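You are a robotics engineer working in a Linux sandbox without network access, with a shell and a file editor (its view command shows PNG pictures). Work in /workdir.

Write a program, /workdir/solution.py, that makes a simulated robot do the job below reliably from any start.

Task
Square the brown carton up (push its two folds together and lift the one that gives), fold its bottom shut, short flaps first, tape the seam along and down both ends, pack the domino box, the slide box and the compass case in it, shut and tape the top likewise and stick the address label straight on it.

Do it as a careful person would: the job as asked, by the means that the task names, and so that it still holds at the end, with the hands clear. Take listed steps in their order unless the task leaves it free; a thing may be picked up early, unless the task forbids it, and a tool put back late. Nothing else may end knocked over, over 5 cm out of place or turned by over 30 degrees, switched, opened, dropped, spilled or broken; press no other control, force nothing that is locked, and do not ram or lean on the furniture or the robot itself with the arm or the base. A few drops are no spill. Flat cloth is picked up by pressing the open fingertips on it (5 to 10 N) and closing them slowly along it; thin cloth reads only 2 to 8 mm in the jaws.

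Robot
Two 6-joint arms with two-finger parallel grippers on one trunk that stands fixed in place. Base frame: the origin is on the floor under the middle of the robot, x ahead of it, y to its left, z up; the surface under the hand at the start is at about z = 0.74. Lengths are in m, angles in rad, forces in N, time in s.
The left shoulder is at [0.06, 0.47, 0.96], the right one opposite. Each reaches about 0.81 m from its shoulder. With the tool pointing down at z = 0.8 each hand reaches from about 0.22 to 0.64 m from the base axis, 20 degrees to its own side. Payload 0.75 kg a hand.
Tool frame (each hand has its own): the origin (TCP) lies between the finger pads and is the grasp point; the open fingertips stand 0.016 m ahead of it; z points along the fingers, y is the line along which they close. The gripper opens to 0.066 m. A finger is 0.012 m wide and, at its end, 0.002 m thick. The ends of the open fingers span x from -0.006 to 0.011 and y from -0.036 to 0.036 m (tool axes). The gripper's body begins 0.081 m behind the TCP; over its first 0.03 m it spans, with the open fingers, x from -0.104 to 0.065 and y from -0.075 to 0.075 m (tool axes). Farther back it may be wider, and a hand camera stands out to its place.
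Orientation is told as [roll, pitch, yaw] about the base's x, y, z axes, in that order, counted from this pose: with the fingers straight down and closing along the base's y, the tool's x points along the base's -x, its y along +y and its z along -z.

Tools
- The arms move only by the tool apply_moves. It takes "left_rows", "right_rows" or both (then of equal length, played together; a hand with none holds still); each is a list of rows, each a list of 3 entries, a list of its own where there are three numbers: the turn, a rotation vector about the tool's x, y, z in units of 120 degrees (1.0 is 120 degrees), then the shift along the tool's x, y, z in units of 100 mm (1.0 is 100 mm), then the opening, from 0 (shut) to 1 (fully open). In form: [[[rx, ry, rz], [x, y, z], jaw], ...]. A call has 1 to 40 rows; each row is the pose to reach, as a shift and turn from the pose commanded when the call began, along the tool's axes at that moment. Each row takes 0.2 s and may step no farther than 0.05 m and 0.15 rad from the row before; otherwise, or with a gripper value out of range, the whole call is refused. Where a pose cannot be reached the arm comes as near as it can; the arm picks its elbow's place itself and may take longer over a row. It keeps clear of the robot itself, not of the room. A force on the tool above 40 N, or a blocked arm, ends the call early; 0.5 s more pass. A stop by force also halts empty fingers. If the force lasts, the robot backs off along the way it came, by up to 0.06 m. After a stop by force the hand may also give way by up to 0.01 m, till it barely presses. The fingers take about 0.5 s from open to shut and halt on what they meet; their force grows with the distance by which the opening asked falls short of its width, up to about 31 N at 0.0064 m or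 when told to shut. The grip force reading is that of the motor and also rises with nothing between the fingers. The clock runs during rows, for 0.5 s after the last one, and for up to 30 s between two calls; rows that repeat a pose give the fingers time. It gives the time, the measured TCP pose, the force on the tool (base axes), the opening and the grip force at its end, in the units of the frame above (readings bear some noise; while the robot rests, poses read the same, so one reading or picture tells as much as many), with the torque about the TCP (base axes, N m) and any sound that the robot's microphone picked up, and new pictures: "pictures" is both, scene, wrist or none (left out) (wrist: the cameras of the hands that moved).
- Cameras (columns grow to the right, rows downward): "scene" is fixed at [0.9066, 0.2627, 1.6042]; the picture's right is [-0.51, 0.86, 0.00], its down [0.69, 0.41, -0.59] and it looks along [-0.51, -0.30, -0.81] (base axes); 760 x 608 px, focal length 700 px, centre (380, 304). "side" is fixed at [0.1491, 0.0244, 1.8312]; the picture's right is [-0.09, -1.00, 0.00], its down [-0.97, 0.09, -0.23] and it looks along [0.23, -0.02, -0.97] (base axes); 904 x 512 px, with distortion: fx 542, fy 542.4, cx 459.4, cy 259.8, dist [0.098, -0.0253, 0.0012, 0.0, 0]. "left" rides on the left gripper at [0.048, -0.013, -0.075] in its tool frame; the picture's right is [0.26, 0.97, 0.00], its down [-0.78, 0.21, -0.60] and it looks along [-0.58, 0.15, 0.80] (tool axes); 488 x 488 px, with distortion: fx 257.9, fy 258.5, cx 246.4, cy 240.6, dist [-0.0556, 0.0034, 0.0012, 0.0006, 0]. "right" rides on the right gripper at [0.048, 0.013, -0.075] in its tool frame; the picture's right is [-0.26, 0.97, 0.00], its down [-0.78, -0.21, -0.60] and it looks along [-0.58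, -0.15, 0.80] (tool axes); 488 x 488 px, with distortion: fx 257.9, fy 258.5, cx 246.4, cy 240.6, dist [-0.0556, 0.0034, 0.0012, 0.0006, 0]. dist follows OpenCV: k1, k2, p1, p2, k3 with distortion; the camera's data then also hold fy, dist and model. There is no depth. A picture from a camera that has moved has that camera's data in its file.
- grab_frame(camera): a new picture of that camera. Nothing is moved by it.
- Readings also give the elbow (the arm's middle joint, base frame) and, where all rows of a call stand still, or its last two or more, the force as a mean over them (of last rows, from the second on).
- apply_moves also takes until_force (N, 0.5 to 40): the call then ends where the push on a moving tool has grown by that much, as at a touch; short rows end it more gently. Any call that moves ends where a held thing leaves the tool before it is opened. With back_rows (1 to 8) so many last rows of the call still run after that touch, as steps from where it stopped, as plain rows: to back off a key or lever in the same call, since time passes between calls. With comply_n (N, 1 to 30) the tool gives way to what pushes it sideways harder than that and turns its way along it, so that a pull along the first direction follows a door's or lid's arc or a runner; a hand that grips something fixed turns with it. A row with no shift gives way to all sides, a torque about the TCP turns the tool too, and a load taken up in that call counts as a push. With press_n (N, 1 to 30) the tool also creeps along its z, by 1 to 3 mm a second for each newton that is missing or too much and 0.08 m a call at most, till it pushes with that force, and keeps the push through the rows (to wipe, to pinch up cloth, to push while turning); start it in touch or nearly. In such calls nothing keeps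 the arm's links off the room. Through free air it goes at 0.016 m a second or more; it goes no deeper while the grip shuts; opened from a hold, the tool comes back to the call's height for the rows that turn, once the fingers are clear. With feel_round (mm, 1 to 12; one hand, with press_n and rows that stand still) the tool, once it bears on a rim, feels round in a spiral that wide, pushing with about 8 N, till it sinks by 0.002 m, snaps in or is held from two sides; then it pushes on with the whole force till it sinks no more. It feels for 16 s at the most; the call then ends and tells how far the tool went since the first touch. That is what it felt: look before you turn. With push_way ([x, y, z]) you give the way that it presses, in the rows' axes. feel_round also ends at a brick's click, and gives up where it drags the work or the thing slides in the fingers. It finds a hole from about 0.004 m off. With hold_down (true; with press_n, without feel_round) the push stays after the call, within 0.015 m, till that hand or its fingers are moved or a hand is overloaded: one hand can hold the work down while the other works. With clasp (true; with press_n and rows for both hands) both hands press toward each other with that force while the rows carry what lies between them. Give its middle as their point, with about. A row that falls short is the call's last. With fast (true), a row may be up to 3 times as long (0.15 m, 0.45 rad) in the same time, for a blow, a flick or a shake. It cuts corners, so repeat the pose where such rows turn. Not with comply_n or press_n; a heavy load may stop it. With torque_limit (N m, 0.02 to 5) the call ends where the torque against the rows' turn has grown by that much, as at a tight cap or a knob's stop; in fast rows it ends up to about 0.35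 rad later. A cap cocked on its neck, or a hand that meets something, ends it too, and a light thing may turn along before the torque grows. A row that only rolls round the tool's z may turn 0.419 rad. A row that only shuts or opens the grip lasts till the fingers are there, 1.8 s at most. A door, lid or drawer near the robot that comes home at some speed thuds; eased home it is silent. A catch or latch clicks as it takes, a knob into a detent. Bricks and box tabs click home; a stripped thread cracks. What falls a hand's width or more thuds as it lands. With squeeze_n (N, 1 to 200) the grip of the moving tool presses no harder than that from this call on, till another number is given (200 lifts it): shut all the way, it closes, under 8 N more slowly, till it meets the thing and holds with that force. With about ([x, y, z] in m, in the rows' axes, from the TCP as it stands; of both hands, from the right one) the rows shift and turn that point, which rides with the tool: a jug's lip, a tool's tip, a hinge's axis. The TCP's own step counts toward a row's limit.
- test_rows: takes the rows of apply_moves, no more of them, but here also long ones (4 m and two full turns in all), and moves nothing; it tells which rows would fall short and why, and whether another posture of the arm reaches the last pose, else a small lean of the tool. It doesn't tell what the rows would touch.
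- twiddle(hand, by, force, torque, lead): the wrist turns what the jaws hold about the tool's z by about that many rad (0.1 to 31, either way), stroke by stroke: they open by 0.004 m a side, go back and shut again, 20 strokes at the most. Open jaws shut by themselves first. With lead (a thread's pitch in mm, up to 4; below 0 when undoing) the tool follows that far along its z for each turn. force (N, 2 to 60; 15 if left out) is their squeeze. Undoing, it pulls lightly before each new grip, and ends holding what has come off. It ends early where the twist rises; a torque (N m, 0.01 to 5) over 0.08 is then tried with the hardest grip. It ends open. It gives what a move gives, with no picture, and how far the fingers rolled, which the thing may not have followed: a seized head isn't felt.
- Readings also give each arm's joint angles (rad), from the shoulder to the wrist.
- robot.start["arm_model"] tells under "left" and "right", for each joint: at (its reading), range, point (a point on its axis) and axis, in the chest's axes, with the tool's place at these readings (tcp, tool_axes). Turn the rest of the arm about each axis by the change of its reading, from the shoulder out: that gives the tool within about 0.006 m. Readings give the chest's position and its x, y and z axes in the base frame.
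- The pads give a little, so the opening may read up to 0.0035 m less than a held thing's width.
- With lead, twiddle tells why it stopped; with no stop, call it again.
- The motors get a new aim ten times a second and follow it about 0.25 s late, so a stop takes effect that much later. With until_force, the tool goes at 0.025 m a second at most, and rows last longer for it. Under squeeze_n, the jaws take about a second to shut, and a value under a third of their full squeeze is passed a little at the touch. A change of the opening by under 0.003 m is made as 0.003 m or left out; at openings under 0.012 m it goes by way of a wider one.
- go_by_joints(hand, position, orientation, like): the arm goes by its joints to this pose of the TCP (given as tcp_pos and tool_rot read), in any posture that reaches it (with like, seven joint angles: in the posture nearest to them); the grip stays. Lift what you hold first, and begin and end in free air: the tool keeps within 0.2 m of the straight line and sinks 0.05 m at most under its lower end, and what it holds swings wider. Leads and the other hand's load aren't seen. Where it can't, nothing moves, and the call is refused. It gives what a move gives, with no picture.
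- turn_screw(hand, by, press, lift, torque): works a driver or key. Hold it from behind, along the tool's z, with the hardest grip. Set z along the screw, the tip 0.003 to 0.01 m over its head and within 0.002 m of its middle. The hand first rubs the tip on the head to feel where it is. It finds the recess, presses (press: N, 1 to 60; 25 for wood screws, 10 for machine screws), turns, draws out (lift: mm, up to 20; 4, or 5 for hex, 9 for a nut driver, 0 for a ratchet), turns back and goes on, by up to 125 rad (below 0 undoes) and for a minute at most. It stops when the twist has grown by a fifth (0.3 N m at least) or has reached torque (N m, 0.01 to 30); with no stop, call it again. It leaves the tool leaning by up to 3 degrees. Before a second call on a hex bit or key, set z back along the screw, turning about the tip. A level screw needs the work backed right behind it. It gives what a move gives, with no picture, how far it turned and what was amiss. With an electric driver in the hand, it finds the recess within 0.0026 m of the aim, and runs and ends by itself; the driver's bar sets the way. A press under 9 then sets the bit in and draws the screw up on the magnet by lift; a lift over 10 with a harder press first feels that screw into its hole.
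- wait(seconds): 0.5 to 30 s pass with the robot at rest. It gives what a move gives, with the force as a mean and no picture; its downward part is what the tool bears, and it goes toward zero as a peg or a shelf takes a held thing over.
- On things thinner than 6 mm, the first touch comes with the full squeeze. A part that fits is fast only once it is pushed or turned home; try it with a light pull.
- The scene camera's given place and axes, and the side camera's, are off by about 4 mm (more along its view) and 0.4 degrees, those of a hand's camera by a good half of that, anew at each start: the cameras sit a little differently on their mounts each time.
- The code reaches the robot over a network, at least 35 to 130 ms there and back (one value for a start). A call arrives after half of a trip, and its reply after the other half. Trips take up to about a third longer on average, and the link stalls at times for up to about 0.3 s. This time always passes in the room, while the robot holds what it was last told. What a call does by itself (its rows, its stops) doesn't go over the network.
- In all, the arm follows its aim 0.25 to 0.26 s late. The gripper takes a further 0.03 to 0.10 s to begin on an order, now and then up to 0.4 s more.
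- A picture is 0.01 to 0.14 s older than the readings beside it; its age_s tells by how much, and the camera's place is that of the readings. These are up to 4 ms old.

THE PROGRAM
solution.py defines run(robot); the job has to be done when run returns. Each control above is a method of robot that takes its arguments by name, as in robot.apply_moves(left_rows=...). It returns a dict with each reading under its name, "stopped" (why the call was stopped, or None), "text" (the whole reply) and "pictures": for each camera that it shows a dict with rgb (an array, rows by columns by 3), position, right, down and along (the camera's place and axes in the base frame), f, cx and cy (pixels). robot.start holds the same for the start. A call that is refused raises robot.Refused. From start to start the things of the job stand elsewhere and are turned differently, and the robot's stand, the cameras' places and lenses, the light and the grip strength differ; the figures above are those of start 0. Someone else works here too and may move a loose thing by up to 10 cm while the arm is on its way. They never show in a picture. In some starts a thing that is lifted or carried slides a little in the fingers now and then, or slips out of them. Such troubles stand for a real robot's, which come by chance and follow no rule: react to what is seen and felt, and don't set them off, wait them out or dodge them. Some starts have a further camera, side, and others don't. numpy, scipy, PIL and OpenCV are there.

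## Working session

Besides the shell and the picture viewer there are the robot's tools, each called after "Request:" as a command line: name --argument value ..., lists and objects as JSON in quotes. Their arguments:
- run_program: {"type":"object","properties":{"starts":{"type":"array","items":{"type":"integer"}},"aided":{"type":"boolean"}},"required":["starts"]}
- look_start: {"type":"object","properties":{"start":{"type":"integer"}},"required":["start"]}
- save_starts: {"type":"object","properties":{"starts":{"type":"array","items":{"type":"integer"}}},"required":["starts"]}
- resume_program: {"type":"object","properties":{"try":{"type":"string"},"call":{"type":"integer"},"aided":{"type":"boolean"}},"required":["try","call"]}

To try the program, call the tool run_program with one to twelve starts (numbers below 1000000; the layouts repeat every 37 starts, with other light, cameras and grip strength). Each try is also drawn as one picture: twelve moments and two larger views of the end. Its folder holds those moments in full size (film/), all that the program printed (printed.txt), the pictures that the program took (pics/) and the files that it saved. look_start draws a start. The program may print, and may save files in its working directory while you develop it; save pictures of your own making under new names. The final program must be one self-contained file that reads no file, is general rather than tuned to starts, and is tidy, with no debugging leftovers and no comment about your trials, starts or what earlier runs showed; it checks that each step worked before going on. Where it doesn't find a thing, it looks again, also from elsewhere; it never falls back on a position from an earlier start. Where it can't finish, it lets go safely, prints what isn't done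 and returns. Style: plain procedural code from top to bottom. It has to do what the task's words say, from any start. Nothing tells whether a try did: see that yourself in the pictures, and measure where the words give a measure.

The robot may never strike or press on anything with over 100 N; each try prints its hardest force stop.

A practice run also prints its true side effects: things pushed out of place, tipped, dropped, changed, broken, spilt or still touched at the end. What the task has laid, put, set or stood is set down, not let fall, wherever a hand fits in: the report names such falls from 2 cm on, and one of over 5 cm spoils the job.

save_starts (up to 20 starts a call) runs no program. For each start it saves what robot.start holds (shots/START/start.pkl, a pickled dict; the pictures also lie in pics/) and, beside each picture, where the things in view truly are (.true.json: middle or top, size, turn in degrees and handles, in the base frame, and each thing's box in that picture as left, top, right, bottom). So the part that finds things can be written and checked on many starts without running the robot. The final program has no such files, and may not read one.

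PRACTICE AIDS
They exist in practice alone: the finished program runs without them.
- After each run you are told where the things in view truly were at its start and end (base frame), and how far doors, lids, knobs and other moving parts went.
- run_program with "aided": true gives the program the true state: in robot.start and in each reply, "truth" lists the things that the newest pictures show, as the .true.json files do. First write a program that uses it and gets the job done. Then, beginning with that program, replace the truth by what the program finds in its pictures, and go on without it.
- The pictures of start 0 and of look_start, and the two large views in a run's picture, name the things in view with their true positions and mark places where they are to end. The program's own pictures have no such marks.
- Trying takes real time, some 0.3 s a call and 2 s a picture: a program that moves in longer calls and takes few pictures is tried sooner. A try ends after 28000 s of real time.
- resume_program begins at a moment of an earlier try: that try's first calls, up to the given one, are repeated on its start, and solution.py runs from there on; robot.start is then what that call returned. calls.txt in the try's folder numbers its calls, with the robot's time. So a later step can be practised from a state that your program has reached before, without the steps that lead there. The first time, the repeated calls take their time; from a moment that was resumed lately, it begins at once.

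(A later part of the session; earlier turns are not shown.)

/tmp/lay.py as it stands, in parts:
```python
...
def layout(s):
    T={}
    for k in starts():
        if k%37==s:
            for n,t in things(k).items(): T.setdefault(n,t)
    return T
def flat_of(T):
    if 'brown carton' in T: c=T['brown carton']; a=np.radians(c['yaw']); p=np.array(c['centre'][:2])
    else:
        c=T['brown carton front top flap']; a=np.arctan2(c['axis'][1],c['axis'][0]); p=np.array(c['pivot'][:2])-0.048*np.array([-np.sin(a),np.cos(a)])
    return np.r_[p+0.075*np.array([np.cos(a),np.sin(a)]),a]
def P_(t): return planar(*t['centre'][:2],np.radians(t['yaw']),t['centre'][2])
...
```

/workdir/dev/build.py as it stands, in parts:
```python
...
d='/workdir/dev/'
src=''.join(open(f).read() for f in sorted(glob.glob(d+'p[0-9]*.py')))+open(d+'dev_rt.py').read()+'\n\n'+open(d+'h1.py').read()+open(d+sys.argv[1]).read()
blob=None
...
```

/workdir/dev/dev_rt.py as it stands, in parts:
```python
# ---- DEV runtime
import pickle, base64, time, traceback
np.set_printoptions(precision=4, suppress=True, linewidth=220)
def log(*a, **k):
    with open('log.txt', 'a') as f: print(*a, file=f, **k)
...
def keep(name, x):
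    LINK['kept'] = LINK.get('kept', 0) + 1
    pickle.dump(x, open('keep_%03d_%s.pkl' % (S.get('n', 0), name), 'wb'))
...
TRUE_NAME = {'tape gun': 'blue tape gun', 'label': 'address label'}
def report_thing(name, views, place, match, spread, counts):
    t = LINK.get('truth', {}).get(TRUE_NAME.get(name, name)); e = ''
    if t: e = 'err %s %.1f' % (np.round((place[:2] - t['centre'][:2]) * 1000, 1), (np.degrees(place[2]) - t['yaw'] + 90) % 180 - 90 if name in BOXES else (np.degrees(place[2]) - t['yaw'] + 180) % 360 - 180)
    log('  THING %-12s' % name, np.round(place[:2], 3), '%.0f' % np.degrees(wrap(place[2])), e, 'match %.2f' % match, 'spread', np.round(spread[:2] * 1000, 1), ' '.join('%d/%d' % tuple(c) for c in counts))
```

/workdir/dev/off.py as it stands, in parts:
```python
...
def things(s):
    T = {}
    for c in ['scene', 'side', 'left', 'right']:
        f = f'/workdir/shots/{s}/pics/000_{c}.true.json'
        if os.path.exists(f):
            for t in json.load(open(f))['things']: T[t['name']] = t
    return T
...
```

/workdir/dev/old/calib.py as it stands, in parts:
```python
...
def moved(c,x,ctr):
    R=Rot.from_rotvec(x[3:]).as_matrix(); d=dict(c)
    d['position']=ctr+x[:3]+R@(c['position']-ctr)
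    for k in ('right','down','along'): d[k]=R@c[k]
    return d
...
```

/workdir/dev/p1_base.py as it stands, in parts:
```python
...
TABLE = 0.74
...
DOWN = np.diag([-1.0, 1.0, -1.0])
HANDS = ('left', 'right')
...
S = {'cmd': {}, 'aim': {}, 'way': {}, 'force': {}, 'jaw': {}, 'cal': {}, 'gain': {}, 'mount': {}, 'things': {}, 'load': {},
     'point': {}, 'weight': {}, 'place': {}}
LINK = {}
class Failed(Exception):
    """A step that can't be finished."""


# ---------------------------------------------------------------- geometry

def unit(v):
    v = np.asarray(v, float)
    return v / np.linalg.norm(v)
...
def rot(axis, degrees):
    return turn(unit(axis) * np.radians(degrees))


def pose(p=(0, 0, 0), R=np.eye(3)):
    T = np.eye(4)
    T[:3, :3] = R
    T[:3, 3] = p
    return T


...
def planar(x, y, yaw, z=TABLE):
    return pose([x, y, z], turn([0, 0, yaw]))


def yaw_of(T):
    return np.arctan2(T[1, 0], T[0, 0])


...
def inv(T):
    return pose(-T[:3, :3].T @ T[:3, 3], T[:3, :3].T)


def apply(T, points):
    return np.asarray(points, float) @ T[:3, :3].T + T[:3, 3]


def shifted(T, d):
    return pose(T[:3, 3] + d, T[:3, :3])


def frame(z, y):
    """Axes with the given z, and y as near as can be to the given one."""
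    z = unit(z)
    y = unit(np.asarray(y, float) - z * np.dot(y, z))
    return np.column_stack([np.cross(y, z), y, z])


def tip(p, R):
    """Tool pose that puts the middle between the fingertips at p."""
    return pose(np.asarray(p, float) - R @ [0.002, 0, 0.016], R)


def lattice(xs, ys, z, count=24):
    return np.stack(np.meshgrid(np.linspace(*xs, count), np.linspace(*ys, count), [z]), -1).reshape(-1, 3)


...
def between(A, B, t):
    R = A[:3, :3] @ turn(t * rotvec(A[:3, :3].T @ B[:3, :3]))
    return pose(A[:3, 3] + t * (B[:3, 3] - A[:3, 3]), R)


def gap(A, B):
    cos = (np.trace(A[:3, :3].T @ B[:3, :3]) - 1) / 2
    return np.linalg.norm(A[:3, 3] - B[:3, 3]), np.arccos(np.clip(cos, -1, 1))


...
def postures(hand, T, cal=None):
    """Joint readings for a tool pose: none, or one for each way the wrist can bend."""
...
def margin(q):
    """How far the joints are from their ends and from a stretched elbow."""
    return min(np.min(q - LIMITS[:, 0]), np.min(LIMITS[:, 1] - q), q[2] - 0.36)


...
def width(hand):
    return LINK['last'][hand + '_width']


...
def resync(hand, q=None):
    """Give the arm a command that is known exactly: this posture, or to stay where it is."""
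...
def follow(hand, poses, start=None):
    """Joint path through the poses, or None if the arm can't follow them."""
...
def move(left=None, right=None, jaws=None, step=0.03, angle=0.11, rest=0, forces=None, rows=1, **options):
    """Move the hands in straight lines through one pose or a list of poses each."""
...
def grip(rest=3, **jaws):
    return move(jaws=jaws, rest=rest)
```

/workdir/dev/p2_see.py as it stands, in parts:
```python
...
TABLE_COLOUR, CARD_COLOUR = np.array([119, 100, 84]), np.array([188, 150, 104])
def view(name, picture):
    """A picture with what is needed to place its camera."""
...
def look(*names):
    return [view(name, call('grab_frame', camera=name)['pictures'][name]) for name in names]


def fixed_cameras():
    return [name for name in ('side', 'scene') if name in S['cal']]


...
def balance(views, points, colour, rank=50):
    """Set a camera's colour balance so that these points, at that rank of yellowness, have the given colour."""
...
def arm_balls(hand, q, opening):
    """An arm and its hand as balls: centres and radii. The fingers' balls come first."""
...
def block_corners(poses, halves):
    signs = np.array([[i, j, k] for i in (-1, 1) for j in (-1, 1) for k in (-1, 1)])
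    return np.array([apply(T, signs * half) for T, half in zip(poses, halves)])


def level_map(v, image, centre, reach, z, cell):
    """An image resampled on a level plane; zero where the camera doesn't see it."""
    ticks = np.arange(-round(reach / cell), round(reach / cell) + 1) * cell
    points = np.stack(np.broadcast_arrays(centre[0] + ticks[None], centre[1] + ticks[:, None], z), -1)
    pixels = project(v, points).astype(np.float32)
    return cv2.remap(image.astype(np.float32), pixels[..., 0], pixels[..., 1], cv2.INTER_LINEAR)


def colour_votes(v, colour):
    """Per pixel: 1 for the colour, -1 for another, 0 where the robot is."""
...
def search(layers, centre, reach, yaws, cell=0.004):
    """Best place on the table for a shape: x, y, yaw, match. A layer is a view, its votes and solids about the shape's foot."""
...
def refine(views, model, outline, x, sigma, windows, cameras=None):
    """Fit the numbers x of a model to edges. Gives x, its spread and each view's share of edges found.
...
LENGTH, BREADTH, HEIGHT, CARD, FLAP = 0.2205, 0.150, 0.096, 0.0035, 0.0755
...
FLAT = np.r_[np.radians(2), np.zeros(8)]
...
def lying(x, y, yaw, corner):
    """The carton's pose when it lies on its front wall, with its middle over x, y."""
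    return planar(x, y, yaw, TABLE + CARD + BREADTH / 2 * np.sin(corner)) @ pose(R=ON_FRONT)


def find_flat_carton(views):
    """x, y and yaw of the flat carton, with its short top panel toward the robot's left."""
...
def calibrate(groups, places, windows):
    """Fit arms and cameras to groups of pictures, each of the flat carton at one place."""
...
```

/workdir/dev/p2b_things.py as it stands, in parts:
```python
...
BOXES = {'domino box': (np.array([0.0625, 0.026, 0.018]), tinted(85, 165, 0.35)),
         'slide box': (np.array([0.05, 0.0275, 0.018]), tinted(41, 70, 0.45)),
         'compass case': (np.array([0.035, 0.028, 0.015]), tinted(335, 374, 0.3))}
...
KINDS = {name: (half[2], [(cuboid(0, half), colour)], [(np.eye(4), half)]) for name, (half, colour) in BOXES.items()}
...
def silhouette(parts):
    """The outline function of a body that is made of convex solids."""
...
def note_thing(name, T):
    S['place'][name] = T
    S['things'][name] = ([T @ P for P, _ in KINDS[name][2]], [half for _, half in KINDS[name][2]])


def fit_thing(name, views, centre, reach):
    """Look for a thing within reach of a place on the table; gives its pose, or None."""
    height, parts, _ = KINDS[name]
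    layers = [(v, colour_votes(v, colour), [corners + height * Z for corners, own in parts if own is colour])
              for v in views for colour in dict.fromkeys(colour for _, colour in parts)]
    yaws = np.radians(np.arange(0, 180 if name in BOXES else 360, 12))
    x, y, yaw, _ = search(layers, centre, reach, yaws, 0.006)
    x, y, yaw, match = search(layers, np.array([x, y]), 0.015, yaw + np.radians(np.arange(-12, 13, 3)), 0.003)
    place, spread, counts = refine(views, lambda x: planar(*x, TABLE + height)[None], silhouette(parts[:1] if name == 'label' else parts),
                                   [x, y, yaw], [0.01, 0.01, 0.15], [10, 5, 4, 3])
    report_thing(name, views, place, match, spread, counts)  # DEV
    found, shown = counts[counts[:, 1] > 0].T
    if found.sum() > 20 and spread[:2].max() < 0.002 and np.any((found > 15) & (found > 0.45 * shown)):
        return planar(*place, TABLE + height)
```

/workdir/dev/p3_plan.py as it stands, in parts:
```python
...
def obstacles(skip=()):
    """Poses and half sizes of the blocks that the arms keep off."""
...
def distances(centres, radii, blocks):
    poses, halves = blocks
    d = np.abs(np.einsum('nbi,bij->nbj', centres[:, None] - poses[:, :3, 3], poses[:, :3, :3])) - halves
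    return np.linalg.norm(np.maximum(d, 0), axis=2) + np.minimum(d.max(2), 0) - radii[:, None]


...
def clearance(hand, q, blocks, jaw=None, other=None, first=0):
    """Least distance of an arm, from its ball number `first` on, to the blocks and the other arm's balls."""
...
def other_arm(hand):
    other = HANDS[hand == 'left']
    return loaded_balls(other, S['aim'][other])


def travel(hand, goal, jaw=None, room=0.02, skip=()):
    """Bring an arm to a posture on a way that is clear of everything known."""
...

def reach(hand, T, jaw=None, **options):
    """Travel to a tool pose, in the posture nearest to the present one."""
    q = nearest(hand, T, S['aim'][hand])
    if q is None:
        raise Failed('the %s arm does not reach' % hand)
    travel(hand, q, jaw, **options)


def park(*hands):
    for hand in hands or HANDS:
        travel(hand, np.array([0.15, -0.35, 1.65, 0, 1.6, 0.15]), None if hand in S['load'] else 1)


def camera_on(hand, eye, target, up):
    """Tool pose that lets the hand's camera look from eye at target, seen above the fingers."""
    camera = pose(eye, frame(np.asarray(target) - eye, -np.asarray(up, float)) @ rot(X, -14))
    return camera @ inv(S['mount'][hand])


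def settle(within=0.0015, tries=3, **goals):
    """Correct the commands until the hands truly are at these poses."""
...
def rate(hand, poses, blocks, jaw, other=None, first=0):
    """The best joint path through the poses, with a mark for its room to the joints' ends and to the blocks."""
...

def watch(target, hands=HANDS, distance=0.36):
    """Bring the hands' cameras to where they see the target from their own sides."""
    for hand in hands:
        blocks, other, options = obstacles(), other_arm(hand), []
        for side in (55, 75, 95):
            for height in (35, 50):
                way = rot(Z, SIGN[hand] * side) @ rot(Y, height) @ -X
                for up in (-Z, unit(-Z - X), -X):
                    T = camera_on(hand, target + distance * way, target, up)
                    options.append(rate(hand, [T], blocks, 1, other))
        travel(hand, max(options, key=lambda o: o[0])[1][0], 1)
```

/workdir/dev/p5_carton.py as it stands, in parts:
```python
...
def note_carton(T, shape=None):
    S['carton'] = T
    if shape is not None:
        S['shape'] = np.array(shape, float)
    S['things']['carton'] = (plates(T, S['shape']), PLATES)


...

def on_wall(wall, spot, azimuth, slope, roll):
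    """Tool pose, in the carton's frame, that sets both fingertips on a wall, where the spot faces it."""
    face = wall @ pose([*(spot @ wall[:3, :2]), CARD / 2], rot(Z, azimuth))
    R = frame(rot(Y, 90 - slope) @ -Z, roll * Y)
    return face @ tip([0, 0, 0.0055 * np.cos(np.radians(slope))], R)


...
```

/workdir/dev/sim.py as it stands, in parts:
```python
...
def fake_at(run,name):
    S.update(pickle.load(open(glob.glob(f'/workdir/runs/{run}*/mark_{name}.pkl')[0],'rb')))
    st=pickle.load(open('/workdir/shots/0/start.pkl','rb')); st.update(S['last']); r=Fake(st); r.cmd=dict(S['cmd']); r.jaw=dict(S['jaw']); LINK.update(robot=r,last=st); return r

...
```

```bash
cd /workdir/dev; git init -q . 2>/dev/null; mv p2b_things.py p2t_things.py
cat > p4_start.py <<'E'


# ----------------------------------------------------------- getting ready

def begin(robot):
    LINK.update(robot=robot, last=robot.start)
    for name, picture in robot.start['pictures'].items():
        if name not in LINK.get('without', ()):  # DEV
            S['cal'][name] = np.zeros(18 if name in HANDS else 6)
    for hand in HANDS:
        S['mount'][hand] = view(hand, robot.start['pictures'][hand])['told']
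        S['jaw'][hand] = 1.0
        resync(hand)
    S['things']['board'] = ([pose([0.74, 0, 0.84], rot(Y, 30))], [np.array([0.07, 0.4, 0.2])])
    S['things']['unknown'] = ([pose([0.5, 0, TABLE])], [np.array([0.3, 0.7, 0.08])])


def survey_postures(hand, target, count):
    """Postures that show the target to the hand's camera and differ as much as can be."""
    rng, blocks, other, found = np.random.default_rng(1), obstacles(), other_arm(hand), []
    for _ in range(20000):
        eye = target + rng.uniform([-0.2, -0.22, 0.17], [0.12, 0.22, 0.36])
        T = camera_on(hand, eye, target + rng.uniform(-0.05, 0.05, 3) * [1, 1, 0], rng.normal(size=3))
        found += [q for q in postures(hand, T) if margin(q) > 0.2 and q[4] > 0.35 and abs(q[3]) < 1.7
                  and clearance(hand, q, blocks, 1, other) > 0.025]
        if len(found) >= 150:
            break
    check(len(found) > count, 'the %s camera can not be brought to the carton' % hand)
    spaced = np.array(found) / np.std(found, 0)
    chosen = [0]
    while len(chosen) < count:
        chosen.append(cdist(spaced, spaced[chosen]).min(1).argmax())
    return sorted((found[k] for k in chosen), key=lambda q: q[5] + q[3])


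def sight_flat_carton():
    """The fixed cameras' pictures of the flat carton, its place, and points on its face."""
    fixed = look(*fixed_cameras())
    *place, match = find_flat_carton(fixed)
    if match < 0.3:
        watch(np.array([0.42, 0, TABLE]), distance=0.42)
        *place, match = find_flat_carton(fixed + look(*HANDS))
        park()
    log('flat', np.array(place), match)  # DEV
    check(match > 0.15, 'the flat carton is not to be seen')
    face = apply(planar(*place), lattice((-0.14, 0.14), (-0.08, 0.08), 0.008))
    for v in fixed:
        balance([v], face, CARD_COLOUR)
    return fixed, np.array(place), face


def learn_arms():
    """Find the flat carton and calibrate both arms and all cameras on it."""
    park()
    fixed, place, _ = sight_flat_carton()
    groups, places, todo = [fixed], [place], list(HANDS)
    while todo:
        own = []
        for q in survey_postures(todo[0], np.r_[places[-1][:2], TABLE], 11):
            travel(todo[0], q)
            own += look(todo[0])
        park(todo[0])
        fixed, place, face = sight_flat_carton()
        if np.all(np.abs(place - places[-1]) < [0.009, 0.009, 0.04]):
            balance(own, face, CARD_COLOUR)
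            groups[-1] += own
            todo.pop(0)
        else:
            check(len(groups) < 4, 'the carton does not stay in place')
            groups.append(fixed)
            places.append(place)
    places, spread, counts = calibrate(groups, places, [40, 30, 20, 10, 5, 3, 3])
    log(places, ' '.join('%d/%d' % tuple(c) for c in counts), *[np.r_[np.degrees(S['cal'][h][:6]), S['cal'][h][6:9] * 1000].round(1) for h in HANDS], sep='\n')  # DEV
    check(counts[:, 0].sum() > 0.5 * counts[:, 1].sum(), 'the cameras do not agree about the carton')
    note_carton(lying(*places[-1], FLAT[0]), FLAT)
    note_offset(places[-1])  # DEV


def map_table(views):
    """Outline of the part of the table that is seen, as the planes of its sides."""
    cell, middle = 0.01, np.array([0.45, 0.0])
    seen = sum(level_map(v, colour_votes(v, is_table), middle, 0.7, TABLE, cell) for v in views) > 0.5
    seen[:, :int((0.2 - middle[0] + 0.7) / cell)] = False
    cells = np.argwhere(cv2.morphologyEx(seen.astype(np.uint8), cv2.MORPH_OPEN, np.ones((4, 4))))[:, ::-1] * cell - 0.7 + middle
    feet = np.vstack([block_corners(*S['things'][name]).reshape(-1, 3)[:, :2] for name in KINDS])
    within = np.all((cells > feet.min(0) - 0.15) & (cells < feet.max(0) + 0.15), 1)
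    S['table'] = ConvexHull(np.vstack([cells[within], feet])).equations


def find_things():
    views = look(*fixed_cameras(), *HANDS)
    for name in KINDS:
        side = -1 if name in ('tape gun', 'compass case') else 1
        find_thing(name, views, [(np.array([0.42, s * 0.3]), 0.28) for s in (side, -side)])
    del S['things']['unknown']
    map_table(views)
    keep('things', pack_views(views))  # DEV


def find_thing(name, views, regions):
    """Look for a thing in these regions (middle, reach); failing that, again from elsewhere."""
    for attempt in range(3):
        for middle, reach in regions:
            T = fit_thing(name, views, middle, reach)
            if T is not None:
                if name in BOXES and name in S['place'] and T[:3, 0] @ S['place'][name][:3, 0] < 0:
                    T = T @ pose(R=rot(Z, 180))
                note_thing(name, T)
                return T
        check(attempt < 2, 'the %s is not to be seen' % name)
        middle = regions[0][0]
        hand = hand_for(middle)
        park(hand) if attempt else watch(np.r_[middle, TABLE], [hand], 0.3)
        views, regions = look(*fixed_cameras(), hand), [(middle, reach + 0.08) for middle, reach in regions]


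def hand_for(point):
    return HANDS[int(point[1] < 0)]


def glance():
    """Note things that have been moved."""
    views = look(*fixed_cameras())
    for name, T in list(S['place'].items()):
        seen = fit_thing(name, views, T[:2, 3], 0.13)
        if seen is not None and gap(seen, T)[0] > 0.012:
            note_thing(name, seen)


def approach(hand, name, plan, jaw):
    """Go to the start of a planned path to a thing and look at it; plan anew where it has been moved."""
    for _ in range(4):
        before = S['place'][name]
        mark, q, path = plan(before)
        check(mark > 0, 'the %s hand has no room to take the %s' % (hand, name))
        travel(hand, q[0], jaw, 0.012)
        views = look(*fixed_cameras(), hand)
        now = find_thing(name, views, [(before[:2, 3], 0.13)])
        distance, angle = gap(before, now)
        if distance < 0.012 and angle < 0.12:
            close = sharpen(name, views[-1:], now)
            note_thing(name, now if close is None else close)
            return [S['place'][name] @ inv(before) @ T for T in path]
    raise Failed('the %s does not stay in place' % name)
E
python3 - <<'E'
s=open('p2t_things.py').read()
a=s.index('    place, spread, counts = refine(')
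s=s[:a]+'''    return sharpen(name, views, planar(x, y, yaw, TABLE + height))


def sharpen(name, views, T):
    """Fit a thing on the table to its edges; gives its pose, or None if they aren't there."""
    parts = KINDS[name][1]
    place, spread, counts = refine(views, lambda x: planar(*x, T[2, 3])[None], silhouette(parts[:1] if name == 'label' else parts),
                                   [*T[:2, 3], yaw_of(T)], [0.01, 0.01, 0.15], [10, 5, 4, 3])
    report_thing(name, views, place, spread, counts)  # DEV
    found, shown = counts.T
    if spread[:2].max() < 0.002 and np.any((found > 20) & (found > 0.45 * shown)):
        return planar(*place, T[2, 3])
'''
s=s.replace("x, y, yaw, match = search(layers, np.array([x, y])","x, y, yaw, _ = search(layers, np.array([x, y])")
open('p2t_things.py','w').write(s)
s=open('dev_rt.py').read()
s=s.replace("place, match, spread, counts):\n    t = LINK","place, spread, counts):\n    t = LINK").replace("e, 'match %.2f' % match, 'spread'","e, 'spread'").replace("(place[:2] - t['centre'][:2]) * 1000","(place[:2] - t['centre'][:2] - off()[:2]) * 1000")
s+='''def off(): return S.get('off', np.zeros(3))
def note_offset(place):
    t = LINK.get('truth', {}).get('brown carton')
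    if t:
        S['off'] = np.r_[apply(planar(*place), [-0.075, 0, 0])[:2] - t['centre'][:2], 0]; log('OFF', S['off'] * 1000, 'yaw', round(np.degrees(place[2]) - t['yaw'], 1))
def pack_views(views): return dict(views=[{k: (x.astype(np.float16) if k == 'rgb' else x) for k, x in v.items() if k != 'soft'} for v in views], truth=LINK.get('truth'), S={k: x for k, x in S.items() if k != 'last'})
'''
open('dev_rt.py','w').write(s)
s=open('p1_base.py').read()
s=s.replace('''"""A step that can't be finished."""
''','''"""A step that can't be finished."""


def check(condition, complaint):
    if not condition:
        raise Failed(complaint)
''')
open('p1_base.py','w').write(s)
s=open('p3_plan.py').read()
s=s.replace('''def watch(target''','''def choose(hand, paths, blocks, jaw, other=None, first=0):
    """The best of some paths: its mark, its joint path and the path itself."""
    options = [(*rate(hand, path, blocks, jaw, other, first), path) for path in paths]
    return max(options, key=lambda option: option[0], default=(-np.inf, None, None))


def enter(hand, paths, blocks, jaw, room=0.01, first=0):
    """Choose a path and travel to its start."""
    mark, q, path = choose(hand, paths, blocks, jaw, other_arm(hand), first)
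    log('  enter', hand, sys._getframe(1).f_code.co_name, round(mark, 2), [p is path for p in paths].index(True))  # DEV
    check(q is not None, 'the %s arm does not reach' % hand)
    travel(hand, q[0], jaw, room)
    return path


def watch(target''')
a=s.index('def reach(hand'); b=s.index('def park(')
s=s[:a]+s[b:]
open('p3_plan.py','w').write(s)
s=open('dev_rt.py').read().replace("import pickle,","import sys, pickle,")
open('dev_rt.py','w').write(s)
s=open('p5_carton.py').read()
s=s[:s.index('def on_wall(')].rstrip()+'\n'
open('p5_carton.py','w').write(s)
E
cat > p6_room.py <<'E'


# ------------------------------------------------------------- making room

SITE = np.array([0.362, -0.015])
ALONG, TURNED = np.radians(90), np.radians(157)
FOLD = (LENGTH + BREADTH) / 2
GUN_GRASP = pose([-0.058, -0.017, -0.008], DOWN @ rot(Z, 180))


def gun_grasps(gun):
    """Ways to the gun's handle, and on along the arc on which it swings down against the hand."""
    paths = []
    for yaw in (0, -5, 5, -10, 10):
        T = gun @ pose(GUN_GRASP[:3, 3], rot(Z, yaw) @ GUN_GRASP[:3, :3])
        arc = [shifted(T, 0.2 * np.sin(a) * Z + 0.2 * (1 - np.cos(a)) * T[:3, 0]) for a in np.radians([0, 15, 30, 45, 58])]
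        paths.append([shifted(T, 0.08 * Z)] + arc)
    return paths


def plan_gun(gun, count=6):
    blocks = obstacles(['tape gun', 'table'])
    options = [choose('right', [path[:count]], blocks, 0.8) for path in gun_grasps(gun)]
    return max(options, key=lambda option: min(option[0], 0.1))


def box_grasp(name, along, lean):
    """Tool pose in a box's frame, with the fingers down its long sides."""
    return tip([along, 0, BOXES[name][0][2] - 0.014], rot(Y, -lean) @ DOWN)


def plan_box(name, T, grasps):
    blocks = obstacles([name])
    paths = [[shifted(T @ pose(R=rot(Z, half)) @ G, d * Z) for d in (0.06, 0)] for G in grasps for half in (0, 180)]
    return choose(hand_for(T[:3, 3]), paths, blocks, 1)


def handy(name, T):
    """Whether a thing can be taken from this place while the carton stands at its site."""
    if name == 'tape gun':
        S['things']['site'] = ([planar(*SITE, TURNED)], [np.array([0.12, 0.085, 0.2])])
        mark = plan_gun(T)[0]
    else:
        S['things']['site'] = ([planar(*SITE, ALONG)], [np.array([0.125, 0.09, 0.18])])
        mark = plan_box(name, T, [packing_grasp(name)])[0]
    del S['things']['site']
    return mark > 0.1 - 0.04 * (name == 'tape gun')


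def balls_over(T, half, radius):
    """Balls that cover the footprint of a block."""
    spans = [np.linspace(-h, h, int(h / radius) + 2) for h in half[:2]]
    points = apply(T, np.stack(np.meshgrid(*spans, [0]), -1).reshape(-1, 3))
    return np.c_[points[:, :2], np.full((len(points), 2), [TABLE + 0.015, radius])]


def thing_balls(name, T, radius):
    return np.vstack([balls_over(T @ P, half, radius) for P, half in KINDS[name][2]])


def room_of(name, T, zone):
    """Distance of a thing in some pose from a zone that is given as balls."""
    blocks = np.array([T @ P for P, _ in KINDS[name][2]]), np.array([half for _, half in KINDS[name][2]])
    return distances(zone[:, :3], zone[:, 3], blocks).min()


def site_zone():
    return np.array([[*SITE, TABLE + 0.025, 0.156]])


def free_place(name, zone, ignore=()):
    """The nearest pose on the table for a thing, outside the zone and clear of the other things."""
    now = S['place'][name]
    others = [thing_balls(n, T, 0.008 if name == 'tape gun' else 0.02) for n, T in S['place'].items() if n not in (name, *ignore)]
    zone = np.vstack([zone, *others])
    places = [(x, y) for x in np.arange(0.27, 0.6, 0.015) for y in np.arange(0.12, 0.6, 0.015) * np.sign(now[1, 3])]
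    for x, y in sorted(places, key=lambda p: np.hypot(*(p - now[:2, 3]))):
        for yaw in (0,) if name == 'tape gun' else (0, 0.5, -0.5, 1, -1, 1.5):
            T = planar(x, y, yaw_of(now) + yaw, now[2, 3])
            foot = thing_balls(name, T, 0.05)[:, :2]
            if np.max(foot @ S['table'][:, :2].T + S['table'][:, 2]) < 0 and room_of(name, T, zone) > 0.006 and handy(name, T):
                return T
    raise Failed('there is no free place for the %s' % name)


def take_box(name, plan):
    """Grasp a box and lift it; gives the hand and its grasp."""
    for _ in range(3):
        hand = hand_for(S['place'][name][:3, 3])
        above, T = approach(hand, name, plan, 1)
        for pose_, step in ((shifted(T, 0.022 * Z), 0.015), (T, 0.008)):
            move(**{hand: pose_}, step=step)
            settle(**{hand: pose_}, tries=2)
        grip(**{hand: 0}, rest=5)
        if abs(width(hand) - 2 * BOXES[name][0][1]) < 0.007:
            return hand, inv(S['place'][name]) @ T
        grip(**{hand: 1})
        move(**{hand: above})
    raise Failed('the %s can not be grasped' % name)


def shift_box(name, goal):
    hand, half = hand_for(goal[:3, 3]), BOXES[name][0]
    grasps = [box_grasp(name, along * (half[0] - 0.018), lean) for along in (0, 1, -1) for lean in (0, 20, 40, -20)]

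    def plan(T):
        blocks, options = obstacles([name]), []
        for G in (pose(R=rot(Z, a)) @ G for G in grasps for a in (0, 180)):
            mark, q = rate(hand, [shifted(T @ G, 0.06 * Z), T @ G, shifted(goal @ G, 0.06 * Z), goal @ G], blocks, 1, corners_only=True)
            options.append((min(mark, 0.25) - 0.5 * abs(G[0, 3]), q, [shifted(T @ G, 0.06 * Z), T @ G]))
        return max(options, key=lambda option: option[0])
E
cat > /tmp/k3.py <<'E'
exec(open('/tmp/lay.py').read())
PACK={'domino box':0.04,'slide box':0.028,'compass case':0.023}
def packing_grasp(name): return box_grasp(name,PACK[name],28)
r=fake_at('009','cal'); VERBOSE=False; S['place']={}
def setup2(s):
    T=layout(s); S['things']={'board':([pose([0.74, 0, 0.84], rot(Y, 30))], [np.array([0.07, 0.4, 0.2])])}; S['place']={}
    for n in KINDS:
        t=T.get(TRUE_NAME.get(n,n))
        if t: note_thing(n,P_(t))
    return T
for s in range(37):
    T=setup2(s); out=[]
    for n in list(BOXES)+['tape gun']:
        if n not in S['place']: continue
        P=S['place'][n]
        if n in BOXES:
            S['things']['site'] = ([planar(*SITE, ALONG)], [np.array([0.125, 0.09, 0.18])]); m=plan_box(n,P,[packing_grasp(n)])[0]; del S['things']['site']
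            m2=plan_box(n,P,[box_grasp(n, along * (BOXES[n][0][0] - 0.018), lean) for along in (0, 1, -1) for lean in (0, 20, 40, -20)])[0]
        else:
            S['things']['site'] = ([planar(*SITE, TURNED)], [np.array([0.12, 0.085, 0.2])]); m=plan_gun(P)[0]; del S['things']['site']; m2=plan_gun(P,2)[0]
        out.append('%s %5.2f %5.2f %4d'%(n[:3],m,m2,room_of(n,P,site_zone())*1000))
    print(s,*out,sep=' | ')
E
python3 /tmp/k3.py
```

```text
0 | dom -0.10  0.44   96 | sli  0.08  0.46   -9 | com  0.21  0.36  324 | tap  0.08  0.13  137
1 | dom -0.26  0.24  251 | sli  0.32  0.46  194 | com  0.24  0.35  115 | tap -0.67  0.40    4
2 | dom  0.23  0.47  255 | sli  0.24  0.46  150 | com  0.31  0.35  186 | tap  0.24  0.33   24
3 | dom  -inf  0.47  175 | sli  0.45  0.47   81 | com  -inf  0.35  248 | tap  0.16  0.22   62
4 | dom  0.17  0.42  193 | sli  0.42  0.46   87 | com  0.00  0.35  231 | tap  0.14  0.20   69
5 | dom  0.31  0.47  218 | sli  0.36  0.47  132 | com  0.26  0.35  212 | tap  0.18  0.14   64
6 | dom  0.32  0.47  286 | sli -0.02  0.47  171 | com  0.33  0.36  164 | tap  0.34  0.42  -22
7 | dom  0.08  0.47  242 | sli  0.20  0.47   49 | com  -inf  0.36  215 | tap  0.09  0.10   88
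8 | dom  0.44  0.46  117 | sli  0.26  0.47   53 | com -0.13  0.06  307 | tap  0.16  0.13   88
9 | dom  0.33  0.47  179 | sli  0.35  0.47   85 | com  0.09  0.35  268 | tap  0.15  0.12   88
10 | dom  0.20  0.47  252 | sli  0.07  0.47  168 | com -0.10  0.36  176 | tap  0.29  0.37    6
11 | dom  0.26  0.46  214 | sli  0.36  0.47  151 | com  0.32  0.34  240
12 | dom -0.17  0.15  136 | sli  0.34  0.47  131 | com  0.33  0.35  220
13 | dom  0.06  0.46  363 | sli  0.25  0.47  223 | com  0.16  0.36  136 | tap -0.45  0.43   -1
14 | dom  0.32  0.47  267 | sli  0.09  0.47  171 | com  0.32  0.34  155 | tap -0.22  0.42    7
15 | dom  0.10  0.47  255 | sli  0.11  0.47  142 | com  0.32  0.35  206
16 | dom  -inf  0.46  121 | sli  -inf  0.46   25 | com  0.32  0.34  293 | tap  0.14  0.12  121
17 | dom  0.44  0.46  148 | sli  0.25  0.47   73 | com  0.33  0.35  245 | tap  0.11  0.16   80
18 | dom  0.09  0.47  259 | sli  0.21  0.47  133 | com  0.22  0.35  192 | tap  0.28  0.36   97
19 | dom  0.02  0.47  247 | sli  0.44  0.47  115 | com  0.32  0.35  237 | tap  0.18  0.25   42
20 | dom -0.02  0.47  304 | sli  0.18  0.46  196 | com  0.06  0.35  201 | tap -0.22  0.13  -41
21 | dom  0.25  0.47  121 | sli -0.13  0.47   15 | com  0.32  0.35  287 | tap  0.10  0.15  111
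22 | dom  0.43  0.46  149 | sli  0.45  0.46  156 | com  -inf  0.35  154 | tap  0.13  0.37    0
23 | dom  0.25  0.46  165 | sli  0.45  0.47  112 | com  0.32  0.36  174
24 | dom  -inf  0.47  194 | sli  0.32  0.43   99 | com  0.32  0.35  297 | tap  0.06  0.10  119
25 | dom  -inf  0.47  277 | sli  0.45  0.47  143 | com  0.14  0.35  193 | tap  0.22  0.30   35
26 | dom  0.43  0.46  351 | sli  0.11  0.47  212 | com  0.28  0.35  156 | tap  -inf  0.36    5
27 | dom  0.03  0.47  261 | sli  0.04  0.47   97 | com  0.23  0.35  210 | tap  0.18  0.25   42
28 | dom  0.05  0.47  259 | sli  0.36  0.47  126 | com  0.33  0.35  210 | tap  0.13  0.18   15
29 | dom  0.06  0.47  318 | sli  0.44  0.46  187 | com  0.32  0.35  170
30 | dom  0.21  0.46  165 | sli  0.36  0.47   45 | com  0.32  0.34  182 | tap  0.23  0.31   39
31 | dom  0.22  0.47  193 | sli -0.07  0.47  297 | com  0.32  0.34  204 | tap  0.18  0.25   42
32 | dom  0.04  0.47  269 | sli  -inf  0.47  150 | com  0.02  0.35  196 | tap  0.18  0.25   42
33 | dom  0.25  0.47  227 | sli -0.10  0.47  119 | com  0.06  0.35  180 | tap  0.36  0.42   41
34 | dom  0.07  0.47  200 | sli  0.12  0.47   64 | com  0.22  0.36  278 | tap  0.15  0.12   87
35 | dom -0.02  0.46  256 | sli  0.44  0.46  116 | com  0.26  0.35  199 | tap  0.12  0.17   21
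36 | dom  0.10  0.47  256 | sli  0.39  0.47  130 | com  0.33  0.35  210 | tap  0.18  0.25   42
```

```bash
cd /workdir/dev; python3 - <<'E'
s=open('p6_room.py').read()
s=s[:s.index('def take_box(')]
s=s.replace("    return mark > 0.1 - 0.04 * (name == 'tape gun')","    return mark > 0.06")
s=s.replace("def plan_box(",'''def packing_grasp(name):
    return box_grasp(name, 0.043 - STOWAGE[name][0], 28)


def plan_box(''')
s=s.replace('''def gun_grasps(gun):''','''# Where each box goes in the carton: across it, along it, the height of its foot and its tilt in degrees.
STOWAGE = {'domino box': (0.003, -0.033, 0.762, -8), 'slide box': (0.015, 0.033, 0.762, 8), 'compass case': (0.02, 0, 0.788, 0)}


def gun_grasps(gun):''').replace("rot(Z, 180))\n\n\n# Where","rot(Z, 180))\n# Where")
s+='''def take_box(name, plan):
    """Grasp a box and lift it; gives the hand and its grasp."""
    for _ in range(4):
        hand, half = hand_for(S['place'][name][:3, 3]), BOXES[name][0]
        above, T = approach(hand, name, plan, 1)
        for goal, step in ((shifted(T, 0.022 * Z), 0.015), (T, 0.008)):
            move(**{hand: goal}, step=step)
            settle(**{hand: goal}, tries=2)
        grip(**{hand: 0}, rest=5)
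        if holds(hand, 2 * half[1]) and move(**{hand: above}, step=0.012) and holds(hand, 2 * half[1]):
            G = inv(S['place'].pop(name)) @ T
            del S['things'][name]
            S['load'][hand] = np.c_[apply(inv(G), np.outer(np.linspace(-1, 1, 5), X * (half[0] - 0.02))), [0.033] * 5]
            return hand, G
        grip(**{hand: 1})
        move(**{hand: above})
    raise Failed('the %s can not be grasped' % name)


def holds(hand, size):
    return abs(width(hand) - size + 0.0015) < 0.007


def shift_box(name, goal):
    hand, half = hand_for(goal[:3, 3]), BOXES[name][0]
    grasps = [box_grasp(name, along * (half[0] - 0.018), lean) for along in (0, 1, -1) for lean in (0, 20, 40, -20)]

    def plan(T):
        options = [(plan_box(name, T, [G]), plan_box(name, goal, [G])[0], G) for G in grasps]
        return max(options, key=lambda o: min(o[0][0], o[1], 0.25) - abs(o[2][0, 3]))[0]

    hand, G = take_box(name, plan)
    paths = [[shifted(goal @ pose(R=rot(Z, a)) @ G, d * Z) for d in (0.06, 0.001)] for a in (0, 180)]
    note_thing(name, goal)
    mark, q, (above, T) = choose(hand, paths, obstacles([name]), 0.85, first=-1)
    travel(hand, q[0], None, 0.012, [name])
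    del S['load'][hand]
    move(**{hand: T}, step=0.01)
    settle(**{hand: T}, tries=1)
    grip(**{hand: 1})
    move(**{hand: above}, step=0.015)
    find_thing(name, look(*fixed_cameras(), hand), [(goal[:2, 3], 0.05), (goal[:2, 3], 0.3)])


def shift_gun(goal):
    """Slide the gun over the table by its handle."""
    above, T = approach('right', 'tape gun', lambda gun: plan_gun(gun, 2), 0.8)
    move(right=T, step=0.015)
    settle(right=T)
    grip(right=0, rest=5)
    check(holds('right', 0.022), 'the tape gun can not be grasped')
    end = min((goal @ pose(GUN_GRASP[:3, 3], rot(Z, yaw) @ GUN_GRASP[:3, :3]) for yaw in range(-20, 21, 5)),
              key=lambda E: gap(E, goal @ GUN_GRASP)[1] + (10 if follow('right', [E]) is None else 0))
    move(right=end, step=0.01)
    grip(right=0.8)
    move(right=shifted(end, 0.08 * Z), step=0.02)
    find_thing('tape gun', look(*fixed_cameras(), 'right'), [(goal[:2, 3], 0.1)])


def flat_place():
    return planar(*S['carton'][:2, 3], yaw_of(S['carton']))


def flat_zone(start, goal):
    """Balls over all the room that sliding and squaring the flat carton takes."""
    balls = [balls_over(between(start, goal, t), [FOLD - 0.008, HEIGHT / 2 + FLAP - 0.008], 0.012) for t in (0.3, 0.65, 1)]
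    for hand, T in zip(HANDS, at_folds(goal, 0.008, 0)):
        q = min(postures(hand, T), key=lambda q: -q[4])
        centres, radii = arm_balls(hand, q, 0.066 * (hand == 'right'))
        balls.append(np.c_[centres, radii + 0.002])
    return np.vstack(balls)


def choose_flat_site():
    """Where to square the carton with the least to be moved out of the way, and the zone to be clear."""
    start, options = flat_place(), []
    for x, y, yaw in [(x, y, yaw) for x in (0.44, 0.455, 0.47) for y in np.arange(-0.03, 0.1, 0.012) for yaw in (-100, -90, -82)]:
        goal = planar(x, y, np.radians(yaw))
        zone = flat_zone(start, goal)
        rooms = {name: room_of(name, T, zone) for name, T in S['place'].items()}
        cost = sum({'label': 9, 'tape gun': 2}.get(name, 1) for name, room in rooms.items() if room < 0)
        cost += 100 * max(0, -rooms['label']) + 5 * abs(y - 0.04) + 5 * abs(x - 0.455) + 0.02 * abs(yaw + 90)
        options.append((cost, goal, zone))
    return min(options, key=lambda option: option[0])[1:]


def clear_zone(zone, keep_off=np.zeros((0, 4))):
    """Move the boxes and the gun out of a zone, and to where they are easily taken."""
    def astray(name):
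        return name in S['place'] and (room_of(name, S['place'][name], zone) < 0 or not handy(name, S['place'][name]))

    gun = S['place'].get('tape gun')
    goal = free_place('tape gun', np.vstack([zone, keep_off]), ['compass case']) if astray('tape gun') else None
    if goal is not None:
        zone = np.vstack([zone] + [thing_balls('tape gun', between(gun, goal, t), 0.012) for t in (0.5, 1)])
    for name in ('compass case', 'slide box', 'domino box'):
        if astray(name):
            shift_box(name, free_place(name, np.vstack([zone, keep_off])))
    if goal is not None:
        S.setdefault('home', gun)
        shift_gun(goal)


def make_room():
    S['flat site'], zone = choose_flat_site()
    log('site', S['flat site'][:2, 3], np.degrees(yaw_of(S['flat site'])))  # DEV
    clear_zone(np.vstack([zone, site_zone()]), balls_over(flat_place(), [FOLD, HEIGHT / 2 + FLAP], 0.012))
'''
open('p6_room.py','w').write(s)
E
cat > p7_fold.py <<'E'


# --------------------------------------------------- setting the carton up

def at_folds(F, spread, angle, slid=0.0, raised=0.0):
    """Both tools at the folds of the carton that lay flat at F, slid along itself and opened by an angle (degrees)."""
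    a, u = np.radians(angle), F[:3, 0]

    def finger(x, z, lean, y):
        R = frame(-Z * np.cos(np.radians(lean)) + u * np.sin(np.radians(lean)), -u)
        return pose(apply(F, [x + slid - FOLD, 0, z]) - R @ [0.002, -y, 0.016], R)

    share = min(1, angle / 60)
    return (finger(-spread - CARD * np.sin(a), 0.003, max(24, angle - 48), 0.002),
            finger(spread + LENGTH + BREADTH * np.cos(a) + CARD * np.sin(a),
                   max(0.007 + raised, 0.002 + BREADTH * np.sin(a) - 0.008 * share), -9 - 9 * share, 0.033))
E
cat > /tmp/k4.py <<'E'
exec(open('/tmp/lay.py').read())
r=fake_at('009','cal'); VERBOSE=False; S['place']={}
exec(open('/workdir/dev/p6_room.py').read())
def setup2(s):
    T=layout(s); S['things']={'board':([pose([0.74, 0, 0.84], rot(Y, 30))], [np.array([0.07, 0.4, 0.2])])}; S['place']={}; S.pop('home',None)
    for n in KINDS:
        t=T.get(TRUE_NAME.get(n,n))
        if t: note_thing(n,P_(t))
    note_carton(lying(*flat_of(T),FLAT[0]),FLAT)
    feet = np.vstack([block_corners(*S['things'][name]).reshape(-1, 3)[:, :2] for name in S['place']]); lo=feet.min(0)-0.01; hi=feet.max(0)+0.03
    S['table']=ConvexHull([[0.25,lo[1]],[0.25,hi[1]],[0.8,hi[1]],[0.8,lo[1]]]).equations
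    return T
if __name__=='__main__':
  def shift_box(n,g): out.append('%s %d/%d'%(n[:3],*(np.array(gap(S['place'][n],g))*[100,57]))); note_thing(n,g)
  def shift_gun(g): shift_box('tape gun',g)
  for s in range(37):
    T=setup2(s); out=[]; t=time.time()
    try: make_room()
    except Failed as e: out.append(str(e))
    F=S['flat site']; print(s,np.round(flat_of(T),2),np.round(F[:2,3],3),round(np.degrees(yaw_of(F))),'lab %d'%(1000*room_of('label',S['place']['label'],flat_zone(flat_place(),F))),*out,'%.0fs'%(time.time()-t),sep=' | ')
E
python3 /tmp/k4.py
```

```text
0 | [ 0.44 -0.04 -1.83] | [ 0.455 -0.03 ] | -90 | lab 6 | sli 1/28 | dom 1/28 | 0s
1 | [ 0.5   0.14 -1.57] | [0.455 0.042] | -90 | lab 78 | com 21/0 | dom 8/85 | tap 7/0 | 1s
2 | [ 0.36  0.08 -1.54] | [ 0.455 -0.018] | -90 | lab 1 | com 2/0 | tap 10/0 | 1s
3 | [ 0.41  0.   -2.09] | [0.44  0.018] | -90 | lab 2 | com 1/28 | dom 0/28 | 0s
4 | [ 0.4  -0.04 -2.06] | [0.44  0.018] | -82 | lab -10 | com 0/28 | tap 2/0 | 0s
5 | [ 0.36  0.05 -1.71] | [0.455 0.042] | -90 | lab 23 | 0s
6 | [ 0.38  0.06 -1.55] | [0.455 0.018] | -90 | lab 6 | com 2/28 | sli 1/56 | tap 9/0 | 1s
7 | [ 0.45 -0.01 -1.57] | [0.455 0.006] | -82 | lab 17 | com 0/28 | 0s
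8 | [ 0.47  0.01 -1.59] | [ 0.455 -0.006] | -90 | lab 32 | com 2/0 | 0s
9 | [ 0.45 -0.01 -1.57] | [0.44  0.054] | -90 | lab 1 | 0s
10 | [ 0.38  0.04 -1.43] | [0.455 0.09 ] | -90 | lab 16 | com 0/28 | sli 5/28 | 0s
11 | [ 0.39  0.04 -1.71] | [0.455 0.042] | -90 | lab 26 | 0s
12 | [ 0.45  0.04 -1.57] | [0.455 0.006] | -90 | lab 7 | dom 8/56 | 0s
13 | [ 0.4   0.11 -1.61] | [0.44 0.09] | -90 | lab 60 | tap 2/0 | 0s
14 | [ 0.43  0.09 -1.69] | [0.455 0.09 ] | -100 | lab 20 | tap 2/0 | 0s
15 | [ 0.41  0.05 -1.26] | [0.455 0.018] | -90 | lab 19 | 0s
16 | [ 0.4  -0.06 -1.57] | [ 0.44  -0.006] | -82 | lab -10 | sli 6/57 | dom 2/57 | 0s
17 | [ 0.38 -0.01 -1.29] | [0.455 0.018] | -90 | lab 4 | 0s
18 | [ 0.38  0.   -1.43] | [0.455 0.018] | -90 | lab 35 | 0s
19 | [ 0.45  0.04 -1.57] | [0.455 0.054] | -82 | lab 17 | dom 0/28 | 0s
20 | [ 0.42  0.12 -1.4 ] | [0.455 0.042] | -90 | lab 5 | com 0/0 | dom 1/28 | tap 9/0 | 1s
21 | [ 0.45 -0.05 -1.66] | [0.44  0.006] | -82 | lab 1 | there is no free place for the slide box | 1s
22 | [ 0.45  0.09 -1.57] | [0.455 0.042] | -90 | lab 10 | com 0/28 | tap 5/0 | 0s
23 | [ 0.45  0.03 -1.73] | [0.455 0.042] | -90 | lab 17 | 0s
24 | [ 0.48 -0.05 -1.85] | [ 0.455 -0.006] | -90 | lab 48 | dom 0/28 | 0s
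25 | [ 0.5   0.09 -1.57] | [0.455 0.066] | -90 | lab 28 | dom 0/28 | 0s
26 | [ 0.44  0.08 -1.99] | [0.455 0.042] | -90 | lab 96 | tap 8/0 | 0s
27 | [ 0.45  0.04 -1.57] | [0.455 0.054] | -82 | lab 17 | sli 0/28 | dom 0/28 | 0s
28 | [ 0.42  0.06 -1.36] | [0.44  0.078] | -90 | lab 3 | sli 2/28 | dom 0/28 | 0s
29 | [ 0.44  0.07 -1.76] | [0.455 0.042] | -90 | lab 55 | 0s
30 | [ 0.48  0.04 -1.69] | [0.455 0.006] | -90 | lab 11 | tap 5/0 | 0s
31 | [ 0.45  0.04 -1.57] | [0.455 0.054] | -82 | lab 17 | sli 3/28 | 0s
32 | [ 0.45  0.04 -1.57] | [0.455 0.054] | -82 | lab 17 | com 0/28 | sli 1/28 | dom 0/28 | 0s
33 | [ 0.41  0.01 -2.22] | [0.44 0.09] | -82 | lab 4 | sli 8/28 | 0s
34 | [ 0.45 -0.01 -1.57] | [0.455 0.018] | -82 | lab 17 | 0s
35 | [ 0.48  0.04 -1.45] | [0.44  0.078] | -90 | lab 4 | sli 0/56 | dom 1/28 | 0s
36 | [ 0.45  0.04 -1.57] | [0.455 0.054] | -82 | lab 17 | 0s
```

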